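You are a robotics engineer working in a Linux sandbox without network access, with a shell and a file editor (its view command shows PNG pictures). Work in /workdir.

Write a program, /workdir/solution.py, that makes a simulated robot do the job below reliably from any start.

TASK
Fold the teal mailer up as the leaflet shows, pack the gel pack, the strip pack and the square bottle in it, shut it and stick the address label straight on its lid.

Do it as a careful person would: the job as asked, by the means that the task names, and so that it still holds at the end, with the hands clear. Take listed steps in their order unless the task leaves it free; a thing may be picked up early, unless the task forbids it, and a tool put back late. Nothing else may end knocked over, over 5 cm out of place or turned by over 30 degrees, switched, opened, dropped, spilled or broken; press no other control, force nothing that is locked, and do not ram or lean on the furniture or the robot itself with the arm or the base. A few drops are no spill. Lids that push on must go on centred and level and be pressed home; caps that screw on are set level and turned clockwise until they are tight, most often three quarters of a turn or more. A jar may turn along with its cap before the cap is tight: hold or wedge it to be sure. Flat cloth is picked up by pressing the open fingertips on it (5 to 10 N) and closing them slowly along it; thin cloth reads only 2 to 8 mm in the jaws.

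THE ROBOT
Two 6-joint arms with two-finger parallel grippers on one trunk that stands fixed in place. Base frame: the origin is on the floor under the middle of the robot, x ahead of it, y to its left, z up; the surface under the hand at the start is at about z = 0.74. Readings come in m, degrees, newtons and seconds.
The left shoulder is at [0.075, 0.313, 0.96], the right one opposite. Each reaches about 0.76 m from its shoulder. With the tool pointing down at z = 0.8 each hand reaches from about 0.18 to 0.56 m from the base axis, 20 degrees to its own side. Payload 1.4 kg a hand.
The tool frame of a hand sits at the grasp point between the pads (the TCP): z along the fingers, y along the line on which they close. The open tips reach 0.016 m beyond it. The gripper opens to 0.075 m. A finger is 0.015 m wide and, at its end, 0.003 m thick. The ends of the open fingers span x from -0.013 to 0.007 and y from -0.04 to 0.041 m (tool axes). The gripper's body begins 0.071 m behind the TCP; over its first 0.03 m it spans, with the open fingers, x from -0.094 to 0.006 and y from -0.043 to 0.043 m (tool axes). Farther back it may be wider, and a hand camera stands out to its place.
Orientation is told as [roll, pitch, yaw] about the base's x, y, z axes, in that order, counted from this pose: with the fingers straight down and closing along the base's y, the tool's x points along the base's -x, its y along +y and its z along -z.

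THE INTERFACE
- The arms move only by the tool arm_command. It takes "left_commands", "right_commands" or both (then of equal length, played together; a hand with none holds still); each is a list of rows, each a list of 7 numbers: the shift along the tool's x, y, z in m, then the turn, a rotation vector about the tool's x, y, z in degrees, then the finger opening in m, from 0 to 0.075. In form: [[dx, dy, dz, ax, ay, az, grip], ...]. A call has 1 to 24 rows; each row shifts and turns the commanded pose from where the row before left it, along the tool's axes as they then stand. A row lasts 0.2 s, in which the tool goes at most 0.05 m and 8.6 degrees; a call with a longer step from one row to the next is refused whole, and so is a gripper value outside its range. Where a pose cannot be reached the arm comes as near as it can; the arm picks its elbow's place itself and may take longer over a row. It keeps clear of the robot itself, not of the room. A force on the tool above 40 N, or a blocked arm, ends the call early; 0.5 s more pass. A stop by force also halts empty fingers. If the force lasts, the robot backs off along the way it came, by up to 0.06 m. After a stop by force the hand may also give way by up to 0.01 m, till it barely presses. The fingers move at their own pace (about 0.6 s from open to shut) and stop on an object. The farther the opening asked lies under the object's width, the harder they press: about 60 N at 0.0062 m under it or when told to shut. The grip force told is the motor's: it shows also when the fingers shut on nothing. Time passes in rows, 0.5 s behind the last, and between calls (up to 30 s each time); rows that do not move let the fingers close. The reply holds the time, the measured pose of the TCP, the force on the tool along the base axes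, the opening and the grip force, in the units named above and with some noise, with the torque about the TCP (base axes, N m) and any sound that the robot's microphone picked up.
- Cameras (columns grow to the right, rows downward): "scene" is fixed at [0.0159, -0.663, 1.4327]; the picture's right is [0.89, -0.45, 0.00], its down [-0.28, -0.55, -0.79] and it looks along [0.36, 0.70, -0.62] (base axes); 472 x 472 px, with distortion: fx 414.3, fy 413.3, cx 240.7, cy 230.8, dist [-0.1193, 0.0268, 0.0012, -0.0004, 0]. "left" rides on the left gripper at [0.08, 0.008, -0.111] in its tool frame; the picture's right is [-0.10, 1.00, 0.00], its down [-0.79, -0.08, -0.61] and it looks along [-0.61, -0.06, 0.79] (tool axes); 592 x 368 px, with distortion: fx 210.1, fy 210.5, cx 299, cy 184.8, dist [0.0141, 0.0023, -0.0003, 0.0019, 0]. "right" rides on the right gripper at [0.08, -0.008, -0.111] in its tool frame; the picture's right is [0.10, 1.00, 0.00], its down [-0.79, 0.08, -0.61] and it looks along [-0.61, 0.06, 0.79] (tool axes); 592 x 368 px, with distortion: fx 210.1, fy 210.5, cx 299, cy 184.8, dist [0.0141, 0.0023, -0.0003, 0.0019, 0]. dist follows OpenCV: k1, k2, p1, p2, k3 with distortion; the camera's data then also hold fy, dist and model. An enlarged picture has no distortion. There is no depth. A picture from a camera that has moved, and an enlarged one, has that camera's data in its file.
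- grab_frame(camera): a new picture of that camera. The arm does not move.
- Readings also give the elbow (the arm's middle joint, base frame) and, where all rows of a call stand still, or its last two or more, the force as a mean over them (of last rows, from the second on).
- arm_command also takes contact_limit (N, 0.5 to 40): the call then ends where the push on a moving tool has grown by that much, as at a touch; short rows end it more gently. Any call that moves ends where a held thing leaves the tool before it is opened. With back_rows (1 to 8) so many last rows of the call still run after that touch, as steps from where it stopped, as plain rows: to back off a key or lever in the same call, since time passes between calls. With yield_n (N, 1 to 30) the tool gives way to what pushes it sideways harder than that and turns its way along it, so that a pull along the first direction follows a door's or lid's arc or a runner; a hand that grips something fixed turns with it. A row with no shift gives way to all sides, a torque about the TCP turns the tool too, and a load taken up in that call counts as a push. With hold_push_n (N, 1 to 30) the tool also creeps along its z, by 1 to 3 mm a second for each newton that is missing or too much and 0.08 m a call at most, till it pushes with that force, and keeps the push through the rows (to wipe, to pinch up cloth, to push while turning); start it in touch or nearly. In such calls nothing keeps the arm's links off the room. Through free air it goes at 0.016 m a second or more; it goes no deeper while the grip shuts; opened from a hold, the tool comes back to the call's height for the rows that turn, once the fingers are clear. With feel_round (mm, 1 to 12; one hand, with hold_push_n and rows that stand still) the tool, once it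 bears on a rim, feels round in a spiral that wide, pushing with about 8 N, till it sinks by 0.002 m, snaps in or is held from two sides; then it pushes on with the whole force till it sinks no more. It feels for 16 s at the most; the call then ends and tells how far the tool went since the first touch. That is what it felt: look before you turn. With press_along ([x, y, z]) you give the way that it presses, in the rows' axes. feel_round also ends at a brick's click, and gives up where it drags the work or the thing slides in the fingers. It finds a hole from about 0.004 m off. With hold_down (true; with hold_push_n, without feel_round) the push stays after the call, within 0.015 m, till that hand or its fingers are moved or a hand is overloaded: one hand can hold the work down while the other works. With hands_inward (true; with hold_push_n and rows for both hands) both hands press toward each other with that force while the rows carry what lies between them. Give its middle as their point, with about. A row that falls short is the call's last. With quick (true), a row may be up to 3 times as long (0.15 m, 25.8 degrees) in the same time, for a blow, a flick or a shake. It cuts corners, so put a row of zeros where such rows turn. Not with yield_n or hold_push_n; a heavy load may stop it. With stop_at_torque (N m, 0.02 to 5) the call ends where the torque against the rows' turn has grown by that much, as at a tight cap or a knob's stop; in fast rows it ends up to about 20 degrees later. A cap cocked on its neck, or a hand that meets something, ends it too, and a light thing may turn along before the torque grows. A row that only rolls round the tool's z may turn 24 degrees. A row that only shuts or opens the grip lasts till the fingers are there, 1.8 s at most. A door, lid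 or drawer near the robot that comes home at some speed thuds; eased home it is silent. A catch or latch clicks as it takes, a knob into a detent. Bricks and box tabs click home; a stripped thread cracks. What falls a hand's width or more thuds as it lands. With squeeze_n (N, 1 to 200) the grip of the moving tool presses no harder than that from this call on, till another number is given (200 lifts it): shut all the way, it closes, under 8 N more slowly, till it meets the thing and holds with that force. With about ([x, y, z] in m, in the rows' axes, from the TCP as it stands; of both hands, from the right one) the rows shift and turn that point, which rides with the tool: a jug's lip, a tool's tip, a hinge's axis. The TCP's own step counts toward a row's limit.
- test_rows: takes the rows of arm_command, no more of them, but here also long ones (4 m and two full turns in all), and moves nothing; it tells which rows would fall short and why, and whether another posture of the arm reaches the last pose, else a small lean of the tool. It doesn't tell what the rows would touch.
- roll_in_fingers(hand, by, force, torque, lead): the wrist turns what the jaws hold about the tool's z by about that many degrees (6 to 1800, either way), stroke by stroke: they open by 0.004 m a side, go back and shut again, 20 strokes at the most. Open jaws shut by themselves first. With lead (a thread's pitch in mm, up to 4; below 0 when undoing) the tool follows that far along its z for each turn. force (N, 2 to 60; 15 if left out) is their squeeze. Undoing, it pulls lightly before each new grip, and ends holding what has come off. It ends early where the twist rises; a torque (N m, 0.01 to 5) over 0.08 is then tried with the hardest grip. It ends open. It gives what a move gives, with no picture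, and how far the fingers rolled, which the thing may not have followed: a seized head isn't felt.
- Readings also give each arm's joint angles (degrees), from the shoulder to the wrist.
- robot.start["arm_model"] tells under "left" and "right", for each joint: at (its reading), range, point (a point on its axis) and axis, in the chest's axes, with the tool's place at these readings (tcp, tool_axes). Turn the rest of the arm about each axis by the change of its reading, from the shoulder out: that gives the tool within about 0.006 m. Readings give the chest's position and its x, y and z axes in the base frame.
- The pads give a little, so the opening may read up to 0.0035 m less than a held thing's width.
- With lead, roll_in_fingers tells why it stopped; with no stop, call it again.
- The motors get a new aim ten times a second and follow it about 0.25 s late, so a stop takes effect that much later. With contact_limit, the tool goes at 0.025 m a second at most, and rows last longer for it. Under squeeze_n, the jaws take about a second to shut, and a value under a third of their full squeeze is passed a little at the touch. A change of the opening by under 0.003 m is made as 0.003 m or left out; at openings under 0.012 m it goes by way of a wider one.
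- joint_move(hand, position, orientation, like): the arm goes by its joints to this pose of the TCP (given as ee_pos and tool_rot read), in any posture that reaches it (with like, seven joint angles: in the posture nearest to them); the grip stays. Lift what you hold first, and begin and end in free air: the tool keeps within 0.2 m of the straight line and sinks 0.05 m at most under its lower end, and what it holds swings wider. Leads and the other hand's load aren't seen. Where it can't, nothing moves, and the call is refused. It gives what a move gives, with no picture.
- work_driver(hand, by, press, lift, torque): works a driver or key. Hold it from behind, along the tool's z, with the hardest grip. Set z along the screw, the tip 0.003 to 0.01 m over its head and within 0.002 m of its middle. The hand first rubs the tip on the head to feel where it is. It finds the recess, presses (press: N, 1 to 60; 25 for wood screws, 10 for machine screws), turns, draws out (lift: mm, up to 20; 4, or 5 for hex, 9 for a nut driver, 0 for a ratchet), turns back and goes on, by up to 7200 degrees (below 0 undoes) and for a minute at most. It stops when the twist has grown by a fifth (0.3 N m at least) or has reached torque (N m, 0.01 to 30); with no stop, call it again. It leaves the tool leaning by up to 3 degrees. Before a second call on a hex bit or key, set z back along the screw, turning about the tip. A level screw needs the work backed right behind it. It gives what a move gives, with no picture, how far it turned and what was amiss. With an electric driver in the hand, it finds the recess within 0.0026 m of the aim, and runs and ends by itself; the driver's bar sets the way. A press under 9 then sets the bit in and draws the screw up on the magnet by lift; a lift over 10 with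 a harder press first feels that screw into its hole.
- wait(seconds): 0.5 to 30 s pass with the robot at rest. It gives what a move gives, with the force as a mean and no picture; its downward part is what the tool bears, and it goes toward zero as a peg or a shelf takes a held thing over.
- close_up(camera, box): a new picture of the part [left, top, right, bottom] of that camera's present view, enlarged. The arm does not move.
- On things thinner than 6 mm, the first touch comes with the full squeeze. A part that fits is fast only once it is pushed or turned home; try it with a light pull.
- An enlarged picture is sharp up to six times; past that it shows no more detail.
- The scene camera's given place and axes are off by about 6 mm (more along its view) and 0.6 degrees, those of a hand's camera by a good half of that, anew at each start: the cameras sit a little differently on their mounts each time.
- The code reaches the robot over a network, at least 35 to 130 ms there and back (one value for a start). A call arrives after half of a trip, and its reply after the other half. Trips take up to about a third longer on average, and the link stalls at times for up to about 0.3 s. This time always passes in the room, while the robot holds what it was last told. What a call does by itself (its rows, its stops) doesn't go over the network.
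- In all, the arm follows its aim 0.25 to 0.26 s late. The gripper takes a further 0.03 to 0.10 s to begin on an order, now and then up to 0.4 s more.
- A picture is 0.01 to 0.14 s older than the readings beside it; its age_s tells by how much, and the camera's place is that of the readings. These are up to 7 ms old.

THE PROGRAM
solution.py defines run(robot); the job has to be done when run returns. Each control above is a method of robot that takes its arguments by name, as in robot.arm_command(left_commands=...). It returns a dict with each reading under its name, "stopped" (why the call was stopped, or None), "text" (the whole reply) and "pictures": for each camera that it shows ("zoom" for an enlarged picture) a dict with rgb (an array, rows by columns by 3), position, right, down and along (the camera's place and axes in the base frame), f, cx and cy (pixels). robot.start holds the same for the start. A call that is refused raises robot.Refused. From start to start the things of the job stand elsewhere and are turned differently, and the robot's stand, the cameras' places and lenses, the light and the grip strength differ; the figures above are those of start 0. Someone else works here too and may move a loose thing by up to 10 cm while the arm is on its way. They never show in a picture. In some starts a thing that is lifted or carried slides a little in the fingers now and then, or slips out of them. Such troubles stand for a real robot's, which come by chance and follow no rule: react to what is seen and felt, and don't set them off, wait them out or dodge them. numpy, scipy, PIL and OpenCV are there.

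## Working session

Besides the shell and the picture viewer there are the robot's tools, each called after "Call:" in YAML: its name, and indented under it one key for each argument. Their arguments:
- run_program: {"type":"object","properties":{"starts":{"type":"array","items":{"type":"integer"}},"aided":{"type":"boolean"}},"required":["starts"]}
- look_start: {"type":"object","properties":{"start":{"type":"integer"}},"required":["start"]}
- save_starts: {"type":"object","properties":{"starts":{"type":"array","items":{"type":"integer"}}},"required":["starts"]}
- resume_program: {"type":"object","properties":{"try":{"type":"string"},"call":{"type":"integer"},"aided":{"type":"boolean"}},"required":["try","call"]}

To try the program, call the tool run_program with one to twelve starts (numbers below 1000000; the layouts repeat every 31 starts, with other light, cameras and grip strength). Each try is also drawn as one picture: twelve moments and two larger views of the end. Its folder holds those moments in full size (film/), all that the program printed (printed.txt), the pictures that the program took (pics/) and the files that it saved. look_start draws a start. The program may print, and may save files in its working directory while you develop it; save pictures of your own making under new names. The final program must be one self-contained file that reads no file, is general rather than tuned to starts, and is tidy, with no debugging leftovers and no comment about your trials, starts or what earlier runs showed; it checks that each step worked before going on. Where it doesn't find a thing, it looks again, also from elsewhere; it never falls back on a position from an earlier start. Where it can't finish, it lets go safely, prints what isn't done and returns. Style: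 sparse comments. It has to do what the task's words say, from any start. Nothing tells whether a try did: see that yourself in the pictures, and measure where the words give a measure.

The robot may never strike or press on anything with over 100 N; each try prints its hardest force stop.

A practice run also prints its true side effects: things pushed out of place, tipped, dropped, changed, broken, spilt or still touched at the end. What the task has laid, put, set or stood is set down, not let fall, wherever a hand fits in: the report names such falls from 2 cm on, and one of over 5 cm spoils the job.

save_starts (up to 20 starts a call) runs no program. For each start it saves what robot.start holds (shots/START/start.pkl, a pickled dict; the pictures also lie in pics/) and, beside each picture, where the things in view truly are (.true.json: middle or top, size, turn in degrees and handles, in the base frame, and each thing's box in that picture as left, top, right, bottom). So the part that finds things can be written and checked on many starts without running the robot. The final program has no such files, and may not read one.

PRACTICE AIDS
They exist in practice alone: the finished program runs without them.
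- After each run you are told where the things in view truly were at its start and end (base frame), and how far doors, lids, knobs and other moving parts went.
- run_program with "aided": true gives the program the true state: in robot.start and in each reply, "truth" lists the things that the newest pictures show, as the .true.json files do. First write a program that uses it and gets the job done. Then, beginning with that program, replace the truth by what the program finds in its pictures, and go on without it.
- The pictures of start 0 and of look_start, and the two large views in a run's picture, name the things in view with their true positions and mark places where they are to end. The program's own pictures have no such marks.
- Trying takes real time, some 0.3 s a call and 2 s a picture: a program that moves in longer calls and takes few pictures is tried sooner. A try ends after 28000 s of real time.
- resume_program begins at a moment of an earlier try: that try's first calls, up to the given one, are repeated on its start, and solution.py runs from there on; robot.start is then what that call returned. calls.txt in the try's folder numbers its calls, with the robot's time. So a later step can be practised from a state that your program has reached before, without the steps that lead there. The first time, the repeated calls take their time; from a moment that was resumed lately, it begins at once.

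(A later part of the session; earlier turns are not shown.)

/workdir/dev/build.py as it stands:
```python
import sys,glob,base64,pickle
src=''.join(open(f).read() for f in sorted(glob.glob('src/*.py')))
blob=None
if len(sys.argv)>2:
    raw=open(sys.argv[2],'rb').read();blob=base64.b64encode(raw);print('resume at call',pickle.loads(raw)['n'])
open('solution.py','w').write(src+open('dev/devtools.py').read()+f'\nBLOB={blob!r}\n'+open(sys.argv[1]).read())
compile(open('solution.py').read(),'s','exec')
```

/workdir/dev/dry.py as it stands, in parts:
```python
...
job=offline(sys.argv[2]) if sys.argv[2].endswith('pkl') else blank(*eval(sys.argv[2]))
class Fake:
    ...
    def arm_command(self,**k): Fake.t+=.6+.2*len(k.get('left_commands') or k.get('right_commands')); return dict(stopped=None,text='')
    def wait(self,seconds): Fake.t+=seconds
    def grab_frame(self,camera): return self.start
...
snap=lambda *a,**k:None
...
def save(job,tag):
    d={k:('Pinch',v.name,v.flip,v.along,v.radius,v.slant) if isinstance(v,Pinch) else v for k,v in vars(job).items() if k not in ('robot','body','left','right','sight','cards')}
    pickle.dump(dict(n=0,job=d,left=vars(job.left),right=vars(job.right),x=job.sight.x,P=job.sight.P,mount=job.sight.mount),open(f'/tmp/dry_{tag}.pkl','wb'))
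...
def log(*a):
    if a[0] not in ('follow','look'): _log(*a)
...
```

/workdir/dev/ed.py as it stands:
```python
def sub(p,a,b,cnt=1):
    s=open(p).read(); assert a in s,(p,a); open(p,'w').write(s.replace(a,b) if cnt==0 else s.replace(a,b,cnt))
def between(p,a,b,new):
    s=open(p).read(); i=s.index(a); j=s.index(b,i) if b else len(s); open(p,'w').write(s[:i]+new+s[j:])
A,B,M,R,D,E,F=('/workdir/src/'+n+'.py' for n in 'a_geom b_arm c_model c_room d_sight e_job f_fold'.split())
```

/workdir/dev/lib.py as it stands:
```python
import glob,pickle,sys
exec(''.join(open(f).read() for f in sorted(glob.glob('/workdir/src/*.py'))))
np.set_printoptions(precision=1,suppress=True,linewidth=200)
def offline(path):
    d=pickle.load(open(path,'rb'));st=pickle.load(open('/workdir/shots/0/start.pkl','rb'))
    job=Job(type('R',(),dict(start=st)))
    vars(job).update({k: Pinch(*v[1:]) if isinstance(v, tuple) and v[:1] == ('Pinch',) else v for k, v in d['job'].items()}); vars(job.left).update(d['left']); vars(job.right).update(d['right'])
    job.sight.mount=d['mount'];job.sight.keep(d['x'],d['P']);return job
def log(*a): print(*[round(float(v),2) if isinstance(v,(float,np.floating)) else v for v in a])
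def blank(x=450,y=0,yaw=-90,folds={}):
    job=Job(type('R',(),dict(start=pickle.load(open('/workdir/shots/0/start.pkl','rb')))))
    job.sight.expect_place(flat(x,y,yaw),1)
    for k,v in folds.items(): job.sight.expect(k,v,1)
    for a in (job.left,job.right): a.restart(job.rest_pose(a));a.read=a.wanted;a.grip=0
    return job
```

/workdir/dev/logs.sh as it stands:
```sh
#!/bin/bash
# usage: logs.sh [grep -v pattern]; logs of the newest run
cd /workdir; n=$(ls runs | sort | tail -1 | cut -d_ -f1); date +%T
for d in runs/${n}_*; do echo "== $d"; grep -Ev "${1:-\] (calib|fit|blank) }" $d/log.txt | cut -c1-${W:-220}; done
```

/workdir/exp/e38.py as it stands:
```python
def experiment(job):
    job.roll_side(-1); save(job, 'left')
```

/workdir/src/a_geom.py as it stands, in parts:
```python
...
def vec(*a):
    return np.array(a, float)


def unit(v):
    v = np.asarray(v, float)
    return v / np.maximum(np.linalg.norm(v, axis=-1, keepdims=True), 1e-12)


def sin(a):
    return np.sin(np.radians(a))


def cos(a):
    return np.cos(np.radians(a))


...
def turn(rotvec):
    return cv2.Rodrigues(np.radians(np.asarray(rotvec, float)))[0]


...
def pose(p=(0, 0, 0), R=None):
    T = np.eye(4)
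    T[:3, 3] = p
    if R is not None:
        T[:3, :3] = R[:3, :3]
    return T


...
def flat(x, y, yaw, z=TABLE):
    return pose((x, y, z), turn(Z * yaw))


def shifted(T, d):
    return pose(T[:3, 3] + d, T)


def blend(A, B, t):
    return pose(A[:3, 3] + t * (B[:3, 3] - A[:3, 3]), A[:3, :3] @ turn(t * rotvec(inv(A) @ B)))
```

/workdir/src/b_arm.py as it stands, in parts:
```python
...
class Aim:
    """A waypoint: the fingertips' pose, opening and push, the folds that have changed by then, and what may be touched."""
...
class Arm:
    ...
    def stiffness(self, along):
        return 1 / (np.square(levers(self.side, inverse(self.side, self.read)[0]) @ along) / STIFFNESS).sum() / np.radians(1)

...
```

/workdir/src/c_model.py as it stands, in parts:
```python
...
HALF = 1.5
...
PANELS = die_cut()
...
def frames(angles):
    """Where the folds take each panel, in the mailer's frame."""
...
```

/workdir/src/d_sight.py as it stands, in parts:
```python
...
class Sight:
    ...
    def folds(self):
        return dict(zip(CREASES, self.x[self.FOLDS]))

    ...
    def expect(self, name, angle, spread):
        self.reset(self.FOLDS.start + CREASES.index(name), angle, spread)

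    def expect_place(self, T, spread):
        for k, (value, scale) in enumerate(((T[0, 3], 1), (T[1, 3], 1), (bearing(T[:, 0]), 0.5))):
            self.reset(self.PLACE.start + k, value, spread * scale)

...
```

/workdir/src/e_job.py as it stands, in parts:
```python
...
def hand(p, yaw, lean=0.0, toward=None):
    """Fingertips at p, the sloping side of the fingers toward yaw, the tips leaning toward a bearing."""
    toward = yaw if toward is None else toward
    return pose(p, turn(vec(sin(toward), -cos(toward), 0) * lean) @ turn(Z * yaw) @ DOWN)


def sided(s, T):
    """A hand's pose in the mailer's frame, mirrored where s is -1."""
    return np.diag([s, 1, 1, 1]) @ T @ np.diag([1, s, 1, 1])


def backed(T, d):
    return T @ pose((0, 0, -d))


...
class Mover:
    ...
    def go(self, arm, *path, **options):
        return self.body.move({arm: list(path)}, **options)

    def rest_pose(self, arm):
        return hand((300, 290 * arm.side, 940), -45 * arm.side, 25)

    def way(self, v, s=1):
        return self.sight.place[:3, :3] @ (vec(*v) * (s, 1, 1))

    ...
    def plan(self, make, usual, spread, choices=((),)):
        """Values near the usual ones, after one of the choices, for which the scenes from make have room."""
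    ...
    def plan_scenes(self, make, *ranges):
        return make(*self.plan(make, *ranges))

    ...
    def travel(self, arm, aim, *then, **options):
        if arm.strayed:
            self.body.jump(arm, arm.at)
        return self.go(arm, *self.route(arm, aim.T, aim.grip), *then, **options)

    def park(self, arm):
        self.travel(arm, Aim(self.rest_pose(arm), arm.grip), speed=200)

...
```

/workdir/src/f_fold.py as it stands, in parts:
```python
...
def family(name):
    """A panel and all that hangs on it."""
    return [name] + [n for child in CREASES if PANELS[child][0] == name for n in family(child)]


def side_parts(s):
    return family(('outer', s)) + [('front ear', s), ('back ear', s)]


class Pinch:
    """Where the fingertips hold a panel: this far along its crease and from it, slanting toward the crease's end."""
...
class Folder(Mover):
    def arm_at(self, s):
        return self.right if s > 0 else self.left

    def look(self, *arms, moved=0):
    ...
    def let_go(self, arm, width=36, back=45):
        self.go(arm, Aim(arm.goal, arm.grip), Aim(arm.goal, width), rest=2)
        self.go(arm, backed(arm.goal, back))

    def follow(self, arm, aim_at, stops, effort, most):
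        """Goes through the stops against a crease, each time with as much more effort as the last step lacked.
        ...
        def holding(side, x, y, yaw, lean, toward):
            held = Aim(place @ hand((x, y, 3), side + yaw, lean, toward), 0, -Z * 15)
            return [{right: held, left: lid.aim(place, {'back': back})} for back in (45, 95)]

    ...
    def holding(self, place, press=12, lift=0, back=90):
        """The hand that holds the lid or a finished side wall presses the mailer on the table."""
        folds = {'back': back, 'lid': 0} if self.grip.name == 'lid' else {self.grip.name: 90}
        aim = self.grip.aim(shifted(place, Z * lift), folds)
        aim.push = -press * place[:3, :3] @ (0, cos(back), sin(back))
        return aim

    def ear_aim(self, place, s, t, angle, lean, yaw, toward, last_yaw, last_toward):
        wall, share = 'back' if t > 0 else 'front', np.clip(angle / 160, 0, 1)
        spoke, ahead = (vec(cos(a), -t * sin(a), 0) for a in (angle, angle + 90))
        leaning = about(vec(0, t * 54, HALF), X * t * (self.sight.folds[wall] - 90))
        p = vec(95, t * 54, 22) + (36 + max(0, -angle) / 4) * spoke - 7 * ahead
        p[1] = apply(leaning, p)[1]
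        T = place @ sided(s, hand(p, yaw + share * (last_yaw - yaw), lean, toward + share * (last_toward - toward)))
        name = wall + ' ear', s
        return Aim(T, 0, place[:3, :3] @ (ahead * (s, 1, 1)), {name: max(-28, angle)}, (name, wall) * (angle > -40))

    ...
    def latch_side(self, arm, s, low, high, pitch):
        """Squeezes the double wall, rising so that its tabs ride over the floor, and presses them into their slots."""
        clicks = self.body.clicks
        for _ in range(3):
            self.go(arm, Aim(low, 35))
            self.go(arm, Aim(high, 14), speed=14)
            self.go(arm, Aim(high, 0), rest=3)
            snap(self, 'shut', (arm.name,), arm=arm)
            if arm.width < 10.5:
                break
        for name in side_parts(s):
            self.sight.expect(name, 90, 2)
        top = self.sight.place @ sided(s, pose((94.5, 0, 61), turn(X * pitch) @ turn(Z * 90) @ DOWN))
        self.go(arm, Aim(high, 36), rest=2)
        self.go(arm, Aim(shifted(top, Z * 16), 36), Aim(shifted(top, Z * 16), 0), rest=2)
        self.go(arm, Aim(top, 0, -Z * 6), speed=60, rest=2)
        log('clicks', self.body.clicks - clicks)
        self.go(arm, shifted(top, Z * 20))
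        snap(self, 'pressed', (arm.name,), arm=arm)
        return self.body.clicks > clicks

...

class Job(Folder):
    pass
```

Call:
run_program:
  starts: [37,30,8]
  aided: true

```text
start 37: the program ran to its end; ended at 96 s after 40 calls; force stops 0; side effects: none; picture: runs/061_start37/film.png
truly, at the start (base frame, m): teal mailer middle [0.43, -0.059, 0.741], turned -93.0 degrees; gel pack middle [0.517, 0.254, 0.748], turned 119.0 degrees; teal mailer inside top [0.434, -0.059, 0.743], turned -93.0 degrees; strip pack middle [0.413, 0.264, 0.748], turned 61.0 degrees; square bottle middle [0.606, 0.359, 0.755], turned 9.0 degrees; address label middle [0.503, -0.371, 0.815], turned -95.0 degrees; manifold lid middle [0.443, 0.724, 0.765], turned -90.0 degrees; label feeder middle [0.54, -0.374, 0.777], turned -95.0 degrees; teal mailer right inner wall middle [0.421, -0.25, 0.741], turned to 0.0 degrees (shut 90.0, open 0.0); teal mailer right wall top middle [0.422, -0.218, 0.741], turned to 0.0 degrees (shut 90.0, open 0.0); teal mailer right front ear middle [0.343, -0.173, 0.741], turned to -0.0 degrees (shut 90.0, open 0.0); teal mailer right outer wall middle [0.424, -0.186, 0.741], turned to -0.0 degrees (shut 90.0, open 0.0); stopcock holder middle [0.55, 0.74, 0.748], turned -90.0 degrees; teal mailer right back ear middle [0.506, -0.181, 0.741], turned to 0.0 degrees (shut 90.0, open 0.0)
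truly, at the end (base frame, m): teal mailer middle [0.45, -0.029, 0.742], turned -42.0 degrees; gel pack middle [0.517, 0.254, 0.748], turned 119.0 degrees; teal mailer inside top [0.453, -0.026, 0.743], turned -42.0 degrees; strip pack middle [0.413, 0.264, 0.748], turned 61.0 degrees; square bottle middle [0.606, 0.359, 0.755], turned 9.0 degrees; address label middle [0.503, -0.371, 0.815], turned -95.0 degrees; teal mailer left inner wall middle [0.308, 0.099, 0.742], turned to -0.1 degrees (shut 90.0, open 0.0); teal mailer left wall top middle [0.332, 0.078, 0.742], turned to -0.1 degrees (shut 90.0, open 0.0); teal mailer left back ear middle [0.417, 0.111, 0.742], turned to 0.6 degrees (shut 90.0, open 0.0); teal mailer right front ear middle [0.49, -0.158, 0.768], turned to -31.4 degrees (shut 90.0, open 0.0); teal mailer left lid wing middle [0.48, 0.166, 0.742], turned to 1.0 degrees (shut 90.0, open 0.0); teal mailer front wall middle [0.412, -0.072, 0.77], turned to 84.4 degrees (shut 90.0, open 0.0); label feeder middle [0.54, -0.374, 0.777], turned -95.0 degrees; teal mailer left outer wall middle [0.356, 0.056, 0.742], turned to 0.6 degrees (shut 90.0, open 0.0); teal mailer left front ear middle [0.319, -0.004, 0.768], turned to -31.4 degrees (shut 90.0, open 0.0); teal mailer right outer wall middle [0.545, -0.115, 0.742], turned to 0.0 degrees (shut 90.0, open 0.0)
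truly, parts that move: teal mailer right inner wall turns from 90 (shut) to 0 (open) degrees: 0 at the start, 0 to 0 on the way, 0 at the end; teal mailer right wall top turns from 90 (shut) to 0 (open) degrees: 0 at the start, -0.1 to 0.1 on the way, 0 at the end; teal mailer right front ear turns from 90 (shut) to 0 (open) degrees: -0 at the start, -56.7 to -0 on the way, -31.4 at the end; teal mailer right outer wall turns from 90 (shut) to 0 (open) degrees: -0 at the start, -0 to 0.2 on the way, 0 at the end; teal mailer right back ear turns from 90 (shut) to 0 (open) degrees: 0 at the start, 0 to 0 on the way, 0 at the end; teal mailer left inner wall turns from 90 (shut) to 0 (open) degrees: 0 at the start, -0.1 to 0 on the way, -0.1 at the end; teal mailer left front ear turns from 90 (shut) to 0 (open) degrees: -0 at the start, -56.7 to -0 on the way, -31.4 at the end; teal mailer left wall top turns from 90 (shut) to 0 (open) degrees: 0 at the start, -0.1 to 0 on the way, -0.1 at the end

start 30: the program ran to its end; ended at 95 s after 41 calls; force stops 1, the hardest at 40 N; side effects: none; picture: runs/061_start30/film.png
truly, at the start (base frame, m): teal mailer middle [0.457, 0.144, 0.741], turned -93.0 degrees; gel pack middle [0.734, 0.261, 0.748], turned 111.0 degrees; teal mailer inside top [0.461, 0.144, 0.743], turned -93.0 degrees; strip pack middle [0.564, 0.393, 0.748], turned 165.0 degrees; square bottle middle [0.43, 0.452, 0.755], turned -5.0 degrees; address label middle [0.48, -0.3, 0.815], turned -75.0 degrees; teal mailer right front ear middle [0.369, 0.03, 0.741], turned to -0.0 degrees (shut 90.0, open 0.0); teal mailer right wall top middle [0.449, -0.016, 0.741], turned to 0.0 degrees (shut 90.0, open 0.0); teal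 mailer right inner wall middle [0.447, -0.047, 0.741], turned to 0.0 degrees (shut 90.0, open 0.0); teal mailer right outer wall middle [0.451, 0.017, 0.741], turned to -0.0 degrees (shut 90.0, open 0.0); teal mailer front wall middle [0.375, 0.148, 0.741], turned to -0.0 degrees (shut 90.0, open 0.0); teal mailer right back ear middle [0.533, 0.021, 0.741], turned to 0.0 degrees (shut 90.0, open 0.0); teal mailer left front ear middle [0.382, 0.267, 0.741], turned to -0.0 degrees (shut 90.0, open 0.0); teal mailer back wall middle [0.54, 0.139, 0.741], turned to -0.0 degrees (shut 90.0, open 0.0); teal mailer left outer wall middle [0.464, 0.271, 0.741], turned to -0.0 degrees (shut 90.0, open 0.0); teal mailer right lid wing middle [0.616, 0.027, 0.741], turned to 0.0 degrees (shut 90.0, open 0.0)
truly, at the end (base frame, m): teal mailer middle [0.491, 0.141, 0.742], turned -95.0 degrees; gel pack middle [0.734, 0.261, 0.748], turned 111.0 degrees; teal mailer inside top [0.495, 0.141, 0.743], turned -95.0 degrees; strip pack middle [0.564, 0.393, 0.748], turned 165.0 degrees; square bottle middle [0.43, 0.452, 0.755], turned -5.0 degrees; address label middle [0.48, -0.3, 0.815], turned -75.0 degrees; teal mailer left front ear middle [0.419, 0.266, 0.742], turned to 0.0 degrees (shut 90.0, open 0.0); teal mailer front wall middle [0.408, 0.148, 0.742], turned to -0.1 degrees (shut 90.0, open 0.0); teal mailer left outer wall middle [0.501, 0.268, 0.742], turned to 0.1 degrees (shut 90.0, open 0.0); label feeder middle [0.516, -0.29, 0.777], turned -75.0 degrees; teal mailer left wall top middle [0.503, 0.3, 0.742], turned to 0.0 degrees (shut 90.0, open 0.0); teal mailer left inner wall middle [0.506, 0.332, 0.742], turned to 0.0 degrees (shut 90.0, open 0.0);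 teal mailer right front ear middle [0.4, 0.029, 0.742], turned to -0.0 degrees (shut 90.0, open 0.0); teal mailer left back ear middle [0.581, 0.253, 0.742], turned to 0.2 degrees (shut 90.0, open 0.0); teal mailer right inner wall middle [0.476, -0.05, 0.742], turned to -0.0 degrees (shut 90.0, open 0.0); teal mailer back wall middle [0.574, 0.135, 0.742], turned to 0.0 degrees (shut 90.0, open 0.0)
truly, parts that move: teal mailer right front ear turns from 90 (shut) to 0 (open) degrees: -0 at the start, -0.2 to -0 on the way, -0 at the end; teal mailer right wall top turns from 90 (shut) to 0 (open) degrees: 0 at the start, 0 to 0 on the way, -0 at the end; teal mailer right inner wall turns from 90 (shut) to 0 (open) degrees: 0 at the start, 0 to 0 on the way, -0 at the end; teal mailer right outer wall turns from 90 (shut) to 0 (open) degrees: -0 at the start, -0 to -0 on the way, 0 at the end; teal mailer front wall turns from 90 (shut) to 0 (open) degrees: -0 at the start, -0.1 to 1.1 on the way, -0.1 at the end; teal mailer right back ear turns from 90 (shut) to 0 (open) degrees: 0 at the start, 0 to 0 on the way, -0 at the end; teal mailer left front ear turns from 90 (shut) to 0 (open) degrees: -0 at the start, -0 to -0 on the way, 0 at the end; teal mailer back wall turns from 90 (shut) to 0 (open) degrees: -0 at the start, -0 to -0 on the way, 0 at the end

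start 8: the program ran to its end; ended at 34 s after 26 calls; force stops 0; side effects: none; picture: runs/061_start8/film.png
truly, at the start (base frame, m): teal mailer middle [0.306, 0.038, 0.741], turned -103.0 degrees; gel pack middle [0.53, 0.139, 0.75], turned -23.0 degrees; teal mailer inside top [0.31, 0.037, 0.743], turned -103.0 degrees; strip pack middle [0.548, 0.256, 0.748], turned -48.0 degrees; square bottle middle [0.305, 0.366, 0.755], turned 125.0 degrees; address label middle [0.378, -0.392, 0.815], turned -59.0 degrees; teal mailer right back ear middle [0.358, -0.097, 0.741], turned to -0.0 degrees (shut 90.0, open 0.0); teal mailer right outer wall middle [0.277, -0.086, 0.741], turned to 0.0 degrees (shut 90.0, open 0.0); teal mailer right wall top middle [0.27, -0.118, 0.741], turned to 0.0 degrees (shut 90.0, open 0.0); teal mailer right inner wall middle [0.262, -0.149, 0.741], turned to 0.0 degrees (shut 90.0, open 0.0); teal mailer right lid wing middle [0.442, -0.106, 0.741], turned to 0.0 degrees (shut 90.0, open 0.0); teal mailer back wall middle [0.387, 0.019, 0.741], turned to 0.0 degrees (shut 90.0, open 0.0); teal mailer right front ear middle [0.2, -0.059, 0.741], turned to 0.0 degrees (shut 90.0, open 0.0); teal mailer lid middle [0.466, 0.0, 0.741], turned to -0.0 degrees (shut 90.0, open 0.0); teal mailer front wall middle [0.226, 0.057, 0.741], turned to 0.0 degrees (shut 90.0, open 0.0); teal mailer left front ear middle [0.254, 0.172, 0.741], turned to -0.0 degrees (shut 90.0, open 0.0)
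truly, at the end (base frame, m): teal mailer middle [0.306, 0.038, 0.741], turned -103.0 degrees; gel pack middle [0.53, 0.139, 0.75], turned -23.0 degrees; teal mailer inside top [0.31, 0.037, 0.743], turned -103.0 degrees; strip pack middle [0.548, 0.256, 0.748], turned -48.0 degrees; square bottle middle [0.305, 0.366, 0.755], turned 125.0 degrees; address label middle [0.378, -0.392, 0.815], turned -59.0 degrees; label feeder middle [0.41, -0.373, 0.777], turned -59.0 degrees; teal mailer left inner wall middle [0.35, 0.224, 0.741], turned to -0.0 degrees (shut 90.0, open 0.0); teal mailer left wall top middle [0.343, 0.193, 0.741], turned to -0.0 degrees (shut 90.0, open 0.0); teal mailer left front ear middle [0.254, 0.172, 0.741], turned to -0.0 degrees (shut 90.0, open 0.0); teal mailer left outer wall middle [0.335, 0.162, 0.741], turned to -0.0 degrees (shut 90.0, open 0.0); teal mailer right inner wall middle [0.262, -0.149, 0.741], turned to 0.0 degrees (shut 90.0, open 0.0); teal mailer right wall top middle [0.27, -0.118, 0.741], turned to 0.0 degrees (shut 90.0, open 0.0); teal mailer left back ear middle [0.413, 0.134, 0.742], turned to -0.0 degrees (shut 90.0, open 0.0); teal mailer right back ear middle [0.358, -0.097, 0.741], turned to -0.0 degrees (shut 90.0, open 0.0); teal mailer right outer wall middle [0.277, -0.086, 0.741], turned to 0.0 degrees (shut 90.0, open 0.0)
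truly, parts that move: teal mailer right back ear turns from 90 (shut) to 0 (open) degrees: -0 at the start, -0 to -0 on the way, -0 at the end; teal mailer right outer wall turns from 90 (shut) to 0 (open) degrees: 0 at the start, 0 to 0 on the way, 0 at the end; teal mailer right wall top turns from 90 (shut) to 0 (open) degrees: 0 at the start, 0 to 0 on the way, 0 at the end; teal mailer right inner wall turns from 90 (shut) to 0 (open) degrees: 0 at the start, 0 to 0 on the way, 0 at the end; teal mailer right lid wing turns from 90 (shut) to 0 (open) degrees: 0 at the start, 0 to 0 on the way, 0 at the end; teal mailer back wall turns from 90 (shut) to 0 (open) degrees: 0 at the start, 0 to 0 on the way, 0 at the end; teal mailer right front ear turns from 90 (shut) to 0 (open) degrees: 0 at the start, 0 to 0 on the way, 0 at the end; teal mailer lid turns from 90 (shut) to 0 (open) degrees: -0 at the start, -0 to -0 on the way, -0 at the end
EXC
```

```bash
cd /workdir; dev/logs.sh
```

```text
00:24:59
== runs/061_start30
[24] SAVED cal
[24] plan cranking [  1. -43. -15. 438. -22. -40.] [11. 17. 44. 50. 50. 50.] 0.0 
[25]    ! arm_command stopped in row 15 (left hand): the force on the tool passed its limit  []
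[27]    ! arm_command stopped in row 9 (left hand): the held thing left the tool; the comman []
[29] look 0.59 err [-11.8  -2.7   0. ] 1.6 front=1(+71)
[29] pinch -46.98 52.04 -13.23
[32] over [0.49, 0.141, 0.742] -95.0 t0  | l at [-71.4  -6.4  -0.9] goal [-47.   -6.5  22.7] F [  2.9   0.4 -13.2] w 0.0
[41] look 0.03 err [166.6 -38.4   0. ] 55.1 front=-0(+85)
[41] SAVED front
[41] real 90.58 cpu 6.69
== runs/061_start37
[24] SAVED cal
[24] plan cranking [  1. -33. -11. 452. -33. -42.] [ 5. 17. 27. 50. 50. 50.] 0.03 
[29] look 0.65 err [ 0.8  5.8 -0. ] 0.3 front=70(-1)
[29] pinch -41.83 41.84 -10.62
[32] over [0.456, -0.022, 0.741] -41.0 t0 front=147 feL=-19 beL=1 feR=-19 | l at [-47.   -7.2  18.9] goal [-41.8 -15.8  18.5] F [  3.4  -1.8 -16.5] w 3.5
[40] look 0.66 err [ 4.   3.3 -0. ] 0.2 feR=-31(+31) feL=-31(+31) front=84(+0)
[40] SAVED front
[40] real 136.01 cpu 5.89
== runs/061_start8
[26] SAVED cal
[26] plan cranking [  1. -55.  -9. 393. -39. -46.] [  8.  18. -61.  50.  50.  50.] 16.58 0l.trunk=-61
[26] Traceback (most recent call last):
  File "solution.py", line 1351, in run
    experiment(restore(BLOB) if BLOB else Job(SPY))
    ~~~~~~~~~~^^^^^^^^^^^^^^^^^^^^^^^^^^^^^^^^^^^^^
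  File "solution.py", line 1410, in experiment
    job.fold_front(); save(job, 'front')
    ~~~~~~~~~~~~~~^^
  File "solution.py", line 1023, in fold_front
    flip, along, slant, *there = self.plan(cranking, (-30, -8, self.edge + 80, -40, -45), (25, 15, 80, 100, 35),
                                 ~~~~~~~~~^^^^^^^^^^^^^^^^^^^^^^^^^^^^^^^^^^^^^^^^^^^^^^^^^^^^^^^^^^^^^^^^^^^^^^
                                           ((1,), (-1,)))
                                           ^^^^^^^^^^^^^^
  File "solution.py", line 877, in plan
    raise Failure('the hands have no room')
<run_path>.Failure: the hands have no room

[26] real 34.37 cpu 6.42
```

```bash
cd /workdir; python3 - <<'E'
exec(open('dev/ed.py').read())
sub(F,"self.go(arm, Aim(top, 0, -Z * 6), speed=60, rest=2)","self.go(arm, Aim(shifted(top, Z * 5), 0), Aim(top, 0, -Z * 1.5), Aim(top, 0, -Z * 3), Aim(top, 0, -Z * 5), speed=25, rest=2)")
sub(F,"""

class Job(Folder):
    pass
""","")
open('src/g_lid.py','w').write('''

# ---------------------------------------------------------------- the lid

class Comb:
    """A hand that comes over a crease: one fingertip folds the panel toward the other, which stays behind its parent."""

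    def __init__(self, name, flip, along, slant):
        self.name, self.flip, self.along, self.slant = name, flip, along, slant

    def aim(self, place, folds, angle, radius, tilt, width, back=0):
        parent, at, out, _ = PANELS[self.name]
        side = abs(np.cross(out, Z))
        inward, closing = Z * cos(angle) - out * sin(angle), Z * cos(tilt) + out * sin(tilt)
        z = (Z * sin(tilt) - out * cos(tilt)) * cos(self.slant) - side * sin(self.slant)
        tip = at + side * self.along + radius * (out * cos(angle) + Z * sin(angle)) - HALF * inward
        tip = tip - closing * (width / 2 + 3 * (inward @ closing > 0))
        frame = place @ frames(folds)[parent]
        T = frame @ pose(tip, np.c_[np.cross(self.flip * closing, z), self.flip * closing, z])
        return Aim(backed(T, back), width, frame[:3, :3] @ inward, {**folds, self.name: max(0, angle), 'place': place},
                   family(parent) * (angle > -10))


class Closer(Folder):
    # The fold, the fingertip's distance from the crease, the hand's tilt and its opening.
    WING = np.array([(-25, 38, 15, 14), (5, 36, 15, 14), (45, 34, 12, 30), (90, 33, 5, 52), (125, 34, 0, 46),
                     (155, 36, 0, 28), (176, 36, 0, 7)], float)
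    FLAP = np.array([(-22, 42, 15, 30), (5, 40, 15, 30), (45, 36, 15, 44), (85, 31, 15, 48), (112, 28, 15, 36)], float)

    def comb_aim(self, comb, table, stage, **more):
        values = (np.interp(stage, 10 * np.arange(len(table)), column) for column in table.T)
        return comb.aim(self.sight.place, {}, *values, **more)

    def pressing(self, aim, force):
        return Aim(aim.T, 0, -Z * force, aim.folds, aim.touch)

    def wing_scenes(self, s, *stance):
        comb = Comb(('wing', s), *stance)
        return [self.comb_aim(comb, self.WING, 0, back=40)] + [self.comb_aim(comb, self.WING, k) for k in (0, 30, 60)]

    def take_lid(self, arm):
        s, place = arm.side, self.sight.place

        def taking(flip, along, slant):
            pinch = Pinch('lid', flip, -s * along, 86, -s * slant)
            return [{arm: pinch.aim(place, {}, 40, back=back)} for back in (75, 0)]

        before, there = (scene[arm] for scene in self.plan_scenes(taking, (55, 35), (20, 25), ((1,), (-1,))))
        self.travel(arm, before, there)
        self.go(arm, Aim(there.T, 0), rest=3)
        self.go(arm, self.pressing(there, 8))

    def fold_wing(self, s):
        """Folds a wing flat on the lid and keeps both pinched."""
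        arm = self.arm_at(s)

        def combing(*stance):
            return [{arm: aim} for aim in self.wing_scenes(s, *stance)]

        stance = self.plan(combing, (172, 35), (10, 20), ((1,), (-1,)))
        comb = Comb(('wing', s), *stance)
        before, start = self.wing_scenes(s, *stance)[:2]
        self.travel(arm, before, start.T)
        snap(self, 'start', (arm.name,), arm=arm)
        effort = 2
        for stage in (10, 15, 20, 30, 40, 50):
            effort = self.follow(arm, lambda stage: self.comb_aim(comb, self.WING, stage), (stage,), effort, 5)
            if stage > 15: snap(self, f'wing{stage}', (arm.name,), arm=arm)
        shut = self.comb_aim(comb, self.WING, 60)
        self.go(arm, Aim(arm.goal, 0), Aim(shut.T, 0), rest=3)
        snap(self, 'squeezed', ('scene', arm.name), arm=arm)
        self.sight.expect(('wing', s), 176, 3)
        self.go(arm, self.pressing(shut, 8))

    def leave_wing(self, s):
        arm = self.arm_at(s)
        self.go(arm, Aim(arm.goal, 0), Aim(arm.goal, 24), rest=2)
        ahead = self.way((0, -1, 0))
        self.go(arm, Aim(shifted(backed(arm.goal, 15), ahead * 12), 50), Aim(shifted(backed(arm.goal, 50), ahead * 20), 70),
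                Aim(shifted(backed(arm.goal, 95), ahead * 20), 70), speed=80)
        self.sight.expect(('wing', s), 97, 8)
        snap(self, 'wing', ('scene', arm.name), arm=arm)

    def shutting_aim(self, comb, lid):
        tilt = 15 + lid * 40 / 70
        return comb.aim(self.sight.place, {'lid': lid}, 112, 28, tilt, 28 / cos(tilt))

    def fold_flap(self):
        arm = self.right

        def combing(*stance):
            comb = Comb('flap', *stance)
            aims = [self.comb_aim(comb, self.FLAP, 0, back=30)] + [self.comb_aim(comb, self.FLAP, k) for k in (0, 40)]
            return [{arm: aim} for aim in aims] + [{arm: self.shutting_aim(comb, 70), self.left: Aim(self.rest_pose(self.left), 0)}]

        stance = self.plan(combing, (20, 15), (25, 25), ((1,), (-1,)))
        comb = Comb('flap', *stance)
        before, start = (scene[arm] for scene in combing(*stance)[:2])
        self.travel(arm, before, start.T)
        effort = 3
        for stage in (10, 15, 20, 30, 40, 40):
            effort = self.follow(arm, lambda stage: self.comb_aim(comb, self.FLAP, stage), (stage,), effort, 9)
            snap(self, f'flap{stage}', (arm.name,), arm=arm)
        self.sight.expect('flap', 110, 6)
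        return comb, effort

    def shut(self, comb, effort):
        arm, holder, place = self.right, self.left, self.sight.place

        def steadying(y, yaw, lean, toward):
            T = place @ sided(-1, hand((99, y, 60), yaw, lean, toward))
            return [{holder: Aim(T, 24, -Z * 12, touch=side_parts(-1)), arm: self.shutting_aim(comb, lid)} for lid in (0, 70)]

        held = self.plan_scenes(steadying, (-15, 0, 35, 180), (20, 15, 10, 25))[0][holder]
        self.travel(holder, Aim(shifted(held.T, self.way((-15, 0, 25))), 24), shifted(held.T, Z * 6))
        self.go(holder, Aim(held.T, 24, -Z * 2), Aim(held.T, 24, -Z * 4), held, speed=25)
        snap(self, 'steady', ('scene', 'left'), arm=holder)
        force = 2.0
        for lid in (10, 22, 34, 46, 54, 60, 66, 72):
            aim = self.shutting_aim(comb, lid)
            inward, closing = unit(aim.push), self.way((0, -cos(lid), -sin(lid)))
            aim.push = inward * effort + closing * force
            self.go(arm, aim, speed=60)
            lag = (arm.goal - arm.at)[:3, 3]
            effort = np.clip(effort + 0.8 * arm.stiffness(inward) * (lag @ inward), 0, 9)
            force = np.clip(force + 0.8 * arm.stiffness(closing) * (lag @ closing), -2, 7)
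            log(lid, effort, force)
            snap(self, f'lid{lid}', ('left',), arm=arm)
        save(self, 'tucked')
        for lid, y, lean, width, push in ((72, 0, 0, 75, 2), (82, -10, 0, 75, 3), (90, -20, 0, 75, 4), (90, -35, 0, 75, 8)):
            tip = vec(comb.along, y, 61 + (54 - y) * np.tan(np.radians(90 - lid)))
            R = place[:3, :3].T @ self.shutting_aim(comb, 52.5 - 0 * lean).T[:3, :3]
            R = turn(X * -7.5) @ R
            self.go(arm, Aim(place @ pose(tip - Y * (width / 2 + 1.5), R), width, -Z * push), speed=50, rest=1)
            snap(self, f'down{lid}', ('left',), arm=arm)
        self.go(arm, shifted(arm.goal, Z * 60), rest=3)
        snap(self, 'free', ('scene', 'left'), arm=arm)


class Job(Closer):
    pass
''')
open('exp/e39.py','w').write('''def experiment(job):
    job.left.strayed = True
    job.park(job.left)
    start, place = job.sight.place, flat(job.edge + 50, 0, -90)
    job.go(job.right, *[job.holding(blend(start, place, t), 0, 4) for t in np.linspace(0, 1, 4)], job.holding(place, 3), rest=1)
    job.sight.expect_place(place, 6)
    job.let_go(job.right, 36, 50)
    job.park(job.right)
    job.look(job.left, job.right, moved=8)
    save(job, 'tray')
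    job.take_lid(job.left)
    job.fold_wing(1)
    job.let_go(job.left, 40, 75)
    job.fold_wing(-1)
    save(job, 'wings')
    job.leave_wing(1)
    comb, effort = job.fold_flap()
    job.leave_wing(-1)
    job.shut(comb, effort)
''')
E
python3 dev/dry.py exp/e39.py runs/060_start6/state_left.pkl -v
```

```text
robot time 0 cpu 0.0Traceback (most recent call last):
  File "/workdir/dev/dry.py", line 43, in <module>
    try: experiment(job)
         ~~~~~~~~~~^^^^^
  File "<string>", line 3, in experiment
  File "<string>", line 906, in park
  File "<string>", line 902, in travel
  File "<string>", line 268, in jump
AttributeError: 'Fake' object has no attribute 'joint_move'
```

```bash
cd /workdir; sed -i "s/^    def wait(self,seconds): Fake.t+=seconds/    def wait(self,seconds): Fake.t+=seconds\n    def joint_move(self,**k): return dict(stopped=None,text='')/" dev/dry.py; python3 dev/dry.py exp/e39.py runs/060_start6/state_left.pkl -v 2>&1 | cut -c1-200
```

```text
   move 903 ['left'] [ 32. 125.  91.  24.   6.  50.]
   move 5 ['right'] [59. 72. 78. 10.  2. 50.]
   move 988 ['right'] [59. 72. 78. 10. -4. 50.]
   move 989 ['right'] [ 59. 118.  77.  26.   8.  50.]
   move 903 ['right'] [ 31. 132.  87.  31.  12.  50.]
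plan taking [ 1. 75. 60.] [-267. -109.  363.   50.   50.   50.] 3853.23 0l.reach[  2. 108.  14. 149. -58.  90.]=-267 0l.table=-109 1l.reach[ -4. 109.  14. 148. -64.  90.]=-232 1l.table=-109
robot time 10 cpu 1.2
Traceback (most recent call last):
  File "/workdir/dev/dry.py", line 44, in <module>
    try: experiment(job)
         ~~~~~~~~~~^^^^^
  File "<string>", line 11, in experiment
  File "<string>", line 1324, in take_lid
  File "<string>", line 881, in plan_scenes
  File "<string>", line 877, in plan
Failure: the hands have no room
```

```bash
cd /workdir; python3 - <<'E'
exec(open('dev/ed.py').read())
G='/workdir/src/g_lid.py'
sub(G,"comb.aim(self.sight.place, {}, *values, **more)","comb.aim(self.sight.place, self.lid_at(0), *values, **more)")
sub(G,"pinch.aim(place, {}, 40, back=back)","pinch.aim(place, self.lid_at(0), 40, back=back)")
sub(G,"{'lid': lid}, 112","self.lid_at(lid), 112")
sub(G,"    def comb_aim(self","""    def lid_at(self, angle):
        return {'back': self.sight.folds['back'], 'lid': angle}

    def comb_aim(self""")
open('dev/ed.py','a').write("G='/workdir/src/g_lid.py'\n")
E
python3 dev/dry.py exp/e39.py runs/060_start6/state_left.pkl -v 2>&1 | cut -c1-200 | tail -n +6
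```

```text
plan taking [-1. 55. 35.] [ 23. 179. 239.  17.  20.  50.] 0.63 
   move 903 ['left'] [ 23. 179. 111.  17.  18.  50.]
   move 1329 ['left'] [ 38. 179. 239.  17.  -2.  50.]
   move 1330 ['left'] [ 36. 179. 219.  17.  -0.  50.]
robot time 15 cpu 0.5
Traceback (most recent call last):
  File "/workdir/dev/dry.py", line 44, in <module>
    try: experiment(job)
         ~~~~~~~~~~^^^^^
  File "<string>", line 12, in experiment
  File "<string>", line 1339, in fold_wing
  File "<string>", line 868, in plan
  File "<string>", line 868, in <lambda>
  File "<string>", line 865, in cost
  File "<string>", line 1337, in combing
  File "<string>", line 1318, in wing_scenes
  File "<string>", line 1311, in comb_aim
  File "<string>", line 1297, in aim
TypeError: can't multiply sequence by non-int of type 'numpy.bool'
```

```bash
cd /workdir; python3 - <<'E'
exec(open('dev/ed.py').read())
sub(G,"family(parent) * (angle > -10))","family(parent) if angle > -10 else ())")
sub(F,"(name, wall) * (angle > -40))","(name, wall) if angle > -40 else ())")
E
python3 dev/dry.py exp/e39.py runs/060_start6/state_left.pkl -v 2>&1 | cut -c1-200 | tail -n +10
```

```text
plan combing [ -1. 170.  45.] [  6.  97. 220.  17.  13.  50.] 1.26 
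   move 903 ['right'] [  6.  97. 109.  50.   5.  50.]
   move 1000 ['right'] [ 21.  97. 247.  50.  50.  50.]
   move 1000 ['right'] [ 25.  97. 237.  50.  50.  50.]
   move 1000 ['right'] [ 30.  97. 230.  50.  50.  50.]
   move 1000 ['right'] [ 24.  97. 220.  50.  54.  50.]
   move 1000 ['right'] [ 13.  97. 216.  29.  54.  50.]
   move 1000 ['right'] [ 11.  97. 219.  20.  54.  50.]
   move 1349 ['right'] [ 10.  97. 219.   6.  -2.  50.]
   move 1352 ['right'] [ 10.  97. 205.  17.  54.  50.]
   move 988 ['left'] [ 38. 179. 239.  17.  -2.  50.]
   move 989 ['left'] [ 23. 240. 265.  50.  18.  50.]
plan combing [  1. 171.  44.] [  6.  95. 224.  18.  14.  50.] 1.25 
route left 3.59 [  2. 122. 273.  50.  16.  50.]
   move 903 ['left'] [  2.  95. 270.  50.   4.  50.]
   move 1000 ['left'] [ 21.  95. 251.  50.  50.  50.]
   move 1000 ['left'] [ 26.  95. 241.  50.  50.  50.]
   move 1000 ['left'] [ 30.  95. 234.  50.  50.  50.]
   move 1000 ['left'] [ 25.  95. 224.  50.  55.  50.]
   move 1000 ['left'] [ 14.  95. 220.  31.  55.  50.]
   move 1000 ['left'] [ 11.  95. 223.  21.  55.  50.]
   move 1349 ['left'] [ 11.  95. 223.   5.  -2.  50.]
   move 1352 ['left'] [ 11.  95. 209.  18.  55.  50.]
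   move 1356 ['right'] [ 10.  97. 221.  17.  -2.  50.]
   move 1358 ['right'] [ 12. 107. 207.  24.  13.  50.]
plan combing [-1. 31. 40.] [-0. 49. 93. 23.  7. 50.] 2.69 0r.reach[  12.   55.   43.   87.   42. -106.]=-0 3r.reach[  22.   27.  132.   -9.   32. -115.]=3
robot time 55 cpu 9.1
Traceback (most recent call last):
  File "/workdir/dev/dry.py", line 44, in <module>
    try: experiment(job)
         ~~~~~~~~~~^^^^^
  File "<string>", line 17, in experiment
  File "<string>", line 1375, in fold_flap
  File "<string>", line 877, in plan
Failure: the hands have no room
```

```bash
cd /workdir; python3 - <<'E'
exec(open('dev/ed.py').read())
sub(G,"""    def comb_aim(self, comb, table, stage, **more):""","""    def comb_aim(self, comb, table, stage, lid=0, **more):""")
sub(G,"self.lid_at(0), *values, **more)","self.lid_at(lid), *values, **more)")
sub(G,"""        self.go(arm, self.pressing(shut, 8))
""","""        self.go(arm, self.pressing(shut, 8))
        return comb
""")
sub(G,"tilt = 15 + lid * 40 / 70","tilt = 15 + (lid - self.AJAR) * 40 / 52")
sub(G,"    def lid_at(","    AJAR = 18\n\n    def lid_at(")
sub(G,"""    def fold_flap(self):
        arm = self.right
""","""    def fold_flap(self, held):
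        arm = self.right
        self.go(self.left, *[self.pressing(self.comb_aim(held, self.WING, 60, lid), 8) for lid in (9, self.AJAR)], speed=60)
        self.sight.expect('lid', self.AJAR, 4)
        snap(self, 'ajar', ('right',), arm=self.left)

        def aim_at(stage):
            return self.comb_aim(comb, self.FLAP, stage, self.AJAR)
""")
sub(G,"[self.comb_aim(comb, self.FLAP, 0, back=30)] + [self.comb_aim(comb, self.FLAP, k) for k in (0, 40)]","[self.comb_aim(comb, self.FLAP, k, self.AJAR, back=back) for k, back in ((0, 20), (0, 0), (40, 0))]")
sub(G,"self.follow(arm, lambda stage: self.comb_aim(comb, self.FLAP, stage), (stage,), effort, 9)","self.follow(arm, aim_at, (stage,), effort, 9)")
sub(G,"for lid in (0, 70)]","for lid in (self.AJAR, 70)]")
sub(G,"for lid in (10, 22, 34, 46, 54, 60, 66, 72):","for lid in (26, 36, 46, 54, 60, 66, 72):")
sub(G,"""            R = place[:3, :3].T @ self.shutting_aim(comb, 52.5 - 0 * lean).T[:3, :3]
            R = turn(X * -7.5) @ R
""","""            R = turn(X * -15) @ place[:3, :3].T @ self.shutting_aim(comb, 70).T[:3, :3]
""")
sub('exp/e39.py',"    job.fold_wing(-1)","    held = job.fold_wing(-1)")
sub('exp/e39.py',"fold_flap()","fold_flap(held)")
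E
python3 dev/dry.py exp/e39.py runs/060_start6/state_left.pkl -v 2>&1 | cut -c1-200 | tail -n +34
```

```text
   move 1361 ['right'] [ 12. 107. 207.  24.  13.  50.]
   move 1372 ['left'] [ 11.  84. 181.  18.  41.  50.]
plan combing [ 1. 19. 30.] [23. 97. 93. 29. 12. 19.] 1.26 
   move 903 ['right'] [ 19. 165. 226.  50.  -2.  42.]
   move 1000 ['right'] [ 30. 231. 235.  50.  50.  39.]
   move 1000 ['right'] [ 33. 222. 225.  50.  50.  36.]
   move 1000 ['right'] [ 36. 211. 217.  50.  50.  28.]
   move 1000 ['right'] [ 41. 188. 207.  50.  50.  23.]
   move 1000 ['right'] [ 43. 177. 204.  50.  50.  19.]
   move 1000 ['right'] [ 43. 177. 204.  50.  50.  19.]
   move 1359 ['left'] [ 11.  81. 202.  23.  -1.  19.]
   move 1361 ['left'] [ 12.  87. 175.  50.  -1.  46.]
plan steadying [-15.   0.  35. 180.] [ 16.  58. 133.  29.   7.  43.] 0.63 
   move 903 ['left'] [ 16.  64. 155.  44.   6.  46.]
   move 1404 ['left'] [ 16.  58. 133.  41.   1.  50.]
   move 1411 ['right'] [ 49. 168. 186.  50.  50.  43.]
26 3.0 2.0
   move 1411 ['right'] [ 56. 154. 169.  42.  50.  50.]
36 3.0 2.0
   move 1411 ['right'] [ 63. 139. 154.  35.  38.  50.]
46 3.0 2.0
   move 1411 ['right'] [ 63. 126. 145.  34.  28.  50.]
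54 3.0 2.0
   move 1411 ['right'] [ 60. 115. 139.  33.  22.  43.]
60 3.0 2.0
   move 1411 ['right'] [ 58. 104. 136.  29.  16.  48.]
66 3.0 2.0
   move 1411 ['right'] [ 56.  94. 134.  29.  11.  50.]
72 3.0 2.0
   move 1421 ['right'] [ 60. 115. 135.   2.  -8.  50.]
   move 1421 ['right'] [ 63. 106. 124.   0.  -8.  50.]
   move 1421 ['right'] [ 61.  97. 105.   1.  -7.  50.]
   move 1421 ['right'] [57. 97. 82.  8. -8. 50.]
   move 1423 ['right'] [ 55. 157. 115.  35.  11.  50.]
robot time 91 cpu 9.5
```

```bash
cd /workdir; python3 dev/build.py exp/e39.py runs/060_start6/state_left.pkl
```

```text
resume at call 216
```

Call:
resume_program:
  try: "060_start6"
  call: 216
  aided: true

```text
start 6: the program ran to its end; ended at 453 s after 102 calls; force stops 1, the hardest at 40 N; side effects: none; picture: runs/062_start6/film.png
truly, at the start (base frame, m): teal mailer middle [0.43, -0.059, 0.741], turned -93.0 degrees; gel pack middle [0.517, 0.254, 0.748], turned 119.0 degrees; teal mailer inside top [0.434, -0.059, 0.743], turned -93.0 degrees; strip pack middle [0.413, 0.264, 0.748], turned 61.0 degrees; square bottle middle [0.606, 0.359, 0.755], turned 9.0 degrees; address label middle [0.503, -0.371, 0.815], turned -95.0 degrees; teal mailer right front ear middle [0.343, -0.173, 0.741], turned to -0.0 degrees (shut 90.0, open 0.0); teal mailer front wall middle [0.348, -0.055, 0.741], turned to -0.0 degrees (shut 90.0, open 0.0); teal mailer right outer wall middle [0.424, -0.186, 0.741], turned to -0.0 degrees (shut 90.0, open 0.0); teal mailer right wall top middle [0.422, -0.218, 0.741], turned to 0.0 degrees (shut 90.0, open 0.0); teal mailer right inner wall middle [0.421, -0.25, 0.741], turned to 0.0 degrees (shut 90.0, open 0.0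); teal mailer left front ear middle [0.354, 0.064, 0.741], turned to -0.0 degrees (shut 90.0, open 0.0); teal mailer right back ear middle [0.506, -0.181, 0.741], turned to 0.0 degrees (shut 90.0, open 0.0); teal mailer back wall middle [0.513, -0.063, 0.741], turned to -0.0 degrees (shut 90.0, open 0.0); teal mailer left outer wall middle [0.436, 0.069, 0.741], turned to -0.0 degrees (shut 90.0, open 0.0); teal mailer left wall top middle [0.438, 0.101, 0.741], turned to 0.0 degrees (shut 90.0, open 0.0)
truly, at the end (base frame, m): teal mailer middle [0.449, 0.021, 0.741], turned -94.0 degrees; gel pack middle [0.516, 0.255, 0.748], turned 120.0 degrees; teal mailer inside top [0.453, 0.021, 0.743], turned -94.0 degrees; strip pack middle [0.442, 0.304, 0.748], turned 81.0 degrees; square bottle middle [0.606, 0.359, 0.755], turned 9.0 degrees; address label middle [0.503, -0.371, 0.815], turned -95.0 degrees; teal mailer left front ear middle [0.426, 0.118, 0.769], turned to 89.5 degrees (shut 90.0, open 0.0); teal mailer left outer wall middle [0.457, 0.119, 0.771], turned to 89.6 degrees (shut 90.0, open 0.0); teal mailer left inner wall middle [0.456, 0.112, 0.772], turned to 99.7 degrees (shut 90.0, open 0.0); teal mailer left wall top middle [0.457, 0.116, 0.8], turned to 79.5 degrees (shut 90.0, open 0.0); teal mailer front wall middle [0.395, 0.025, 0.77], turned to 89.3 degrees (shut 90.0, open 0.0); teal mailer left back ear middle [0.487, 0.113, 0.769], turned to 89.5 degrees (shut 90.0, open 0.0); teal mailer right wall top middle [0.442, -0.074, 0.8], turned to 80.2 degrees (shut 90.0, open 0.0); teal mailer right front ear middle [0.412, -0.072, 0.769], turned to 89.5 degrees (shut 90.0, open 0.0); teal mailer tuck flap middle [0.505, 0.017, 0.93],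 turned to -0.4 degrees (shut 90.0, open 0.0); teal mailer left lid wing middle [0.513, 0.124, 0.853], turned to -1.3 degrees (shut 90.0, open 0.0)
truly, parts that move: teal mailer right front ear turns from 90 (shut) to 0 (open) degrees: -0 at the start, -0 to 90 on the way, 89.5 at the end; teal mailer front wall turns from 90 (shut) to 0 (open) degrees: -0 at the start, -0 to 89.3 on the way, 89.3 at the end; teal mailer right outer wall turns from 90 (shut) to 0 (open) degrees: -0 at the start, -0 to 90.4 on the way, 89.6 at the end; teal mailer right wall top turns from 90 (shut) to 0 (open) degrees: 0 at the start, 0 to 81 on the way, 80.2 at the end; teal mailer right inner wall turns from 90 (shut) to 0 (open) degrees: 0 at the start, 0 to 100.1 on the way, 99 at the end; teal mailer left front ear turns from 90 (shut) to 0 (open) degrees: -0 at the start, -0 to 93.6 on the way, 89.5 at the end; teal mailer right back ear turns from 90 (shut) to 0 (open) degrees: 0 at the start, 0 to 89.5 on the way, 89.5 at the end; teal mailer back wall turns from 90 (shut) to 0 (open) degrees: -0 at the start, -0 to 89.5 on the way, 89.5 at the end
```

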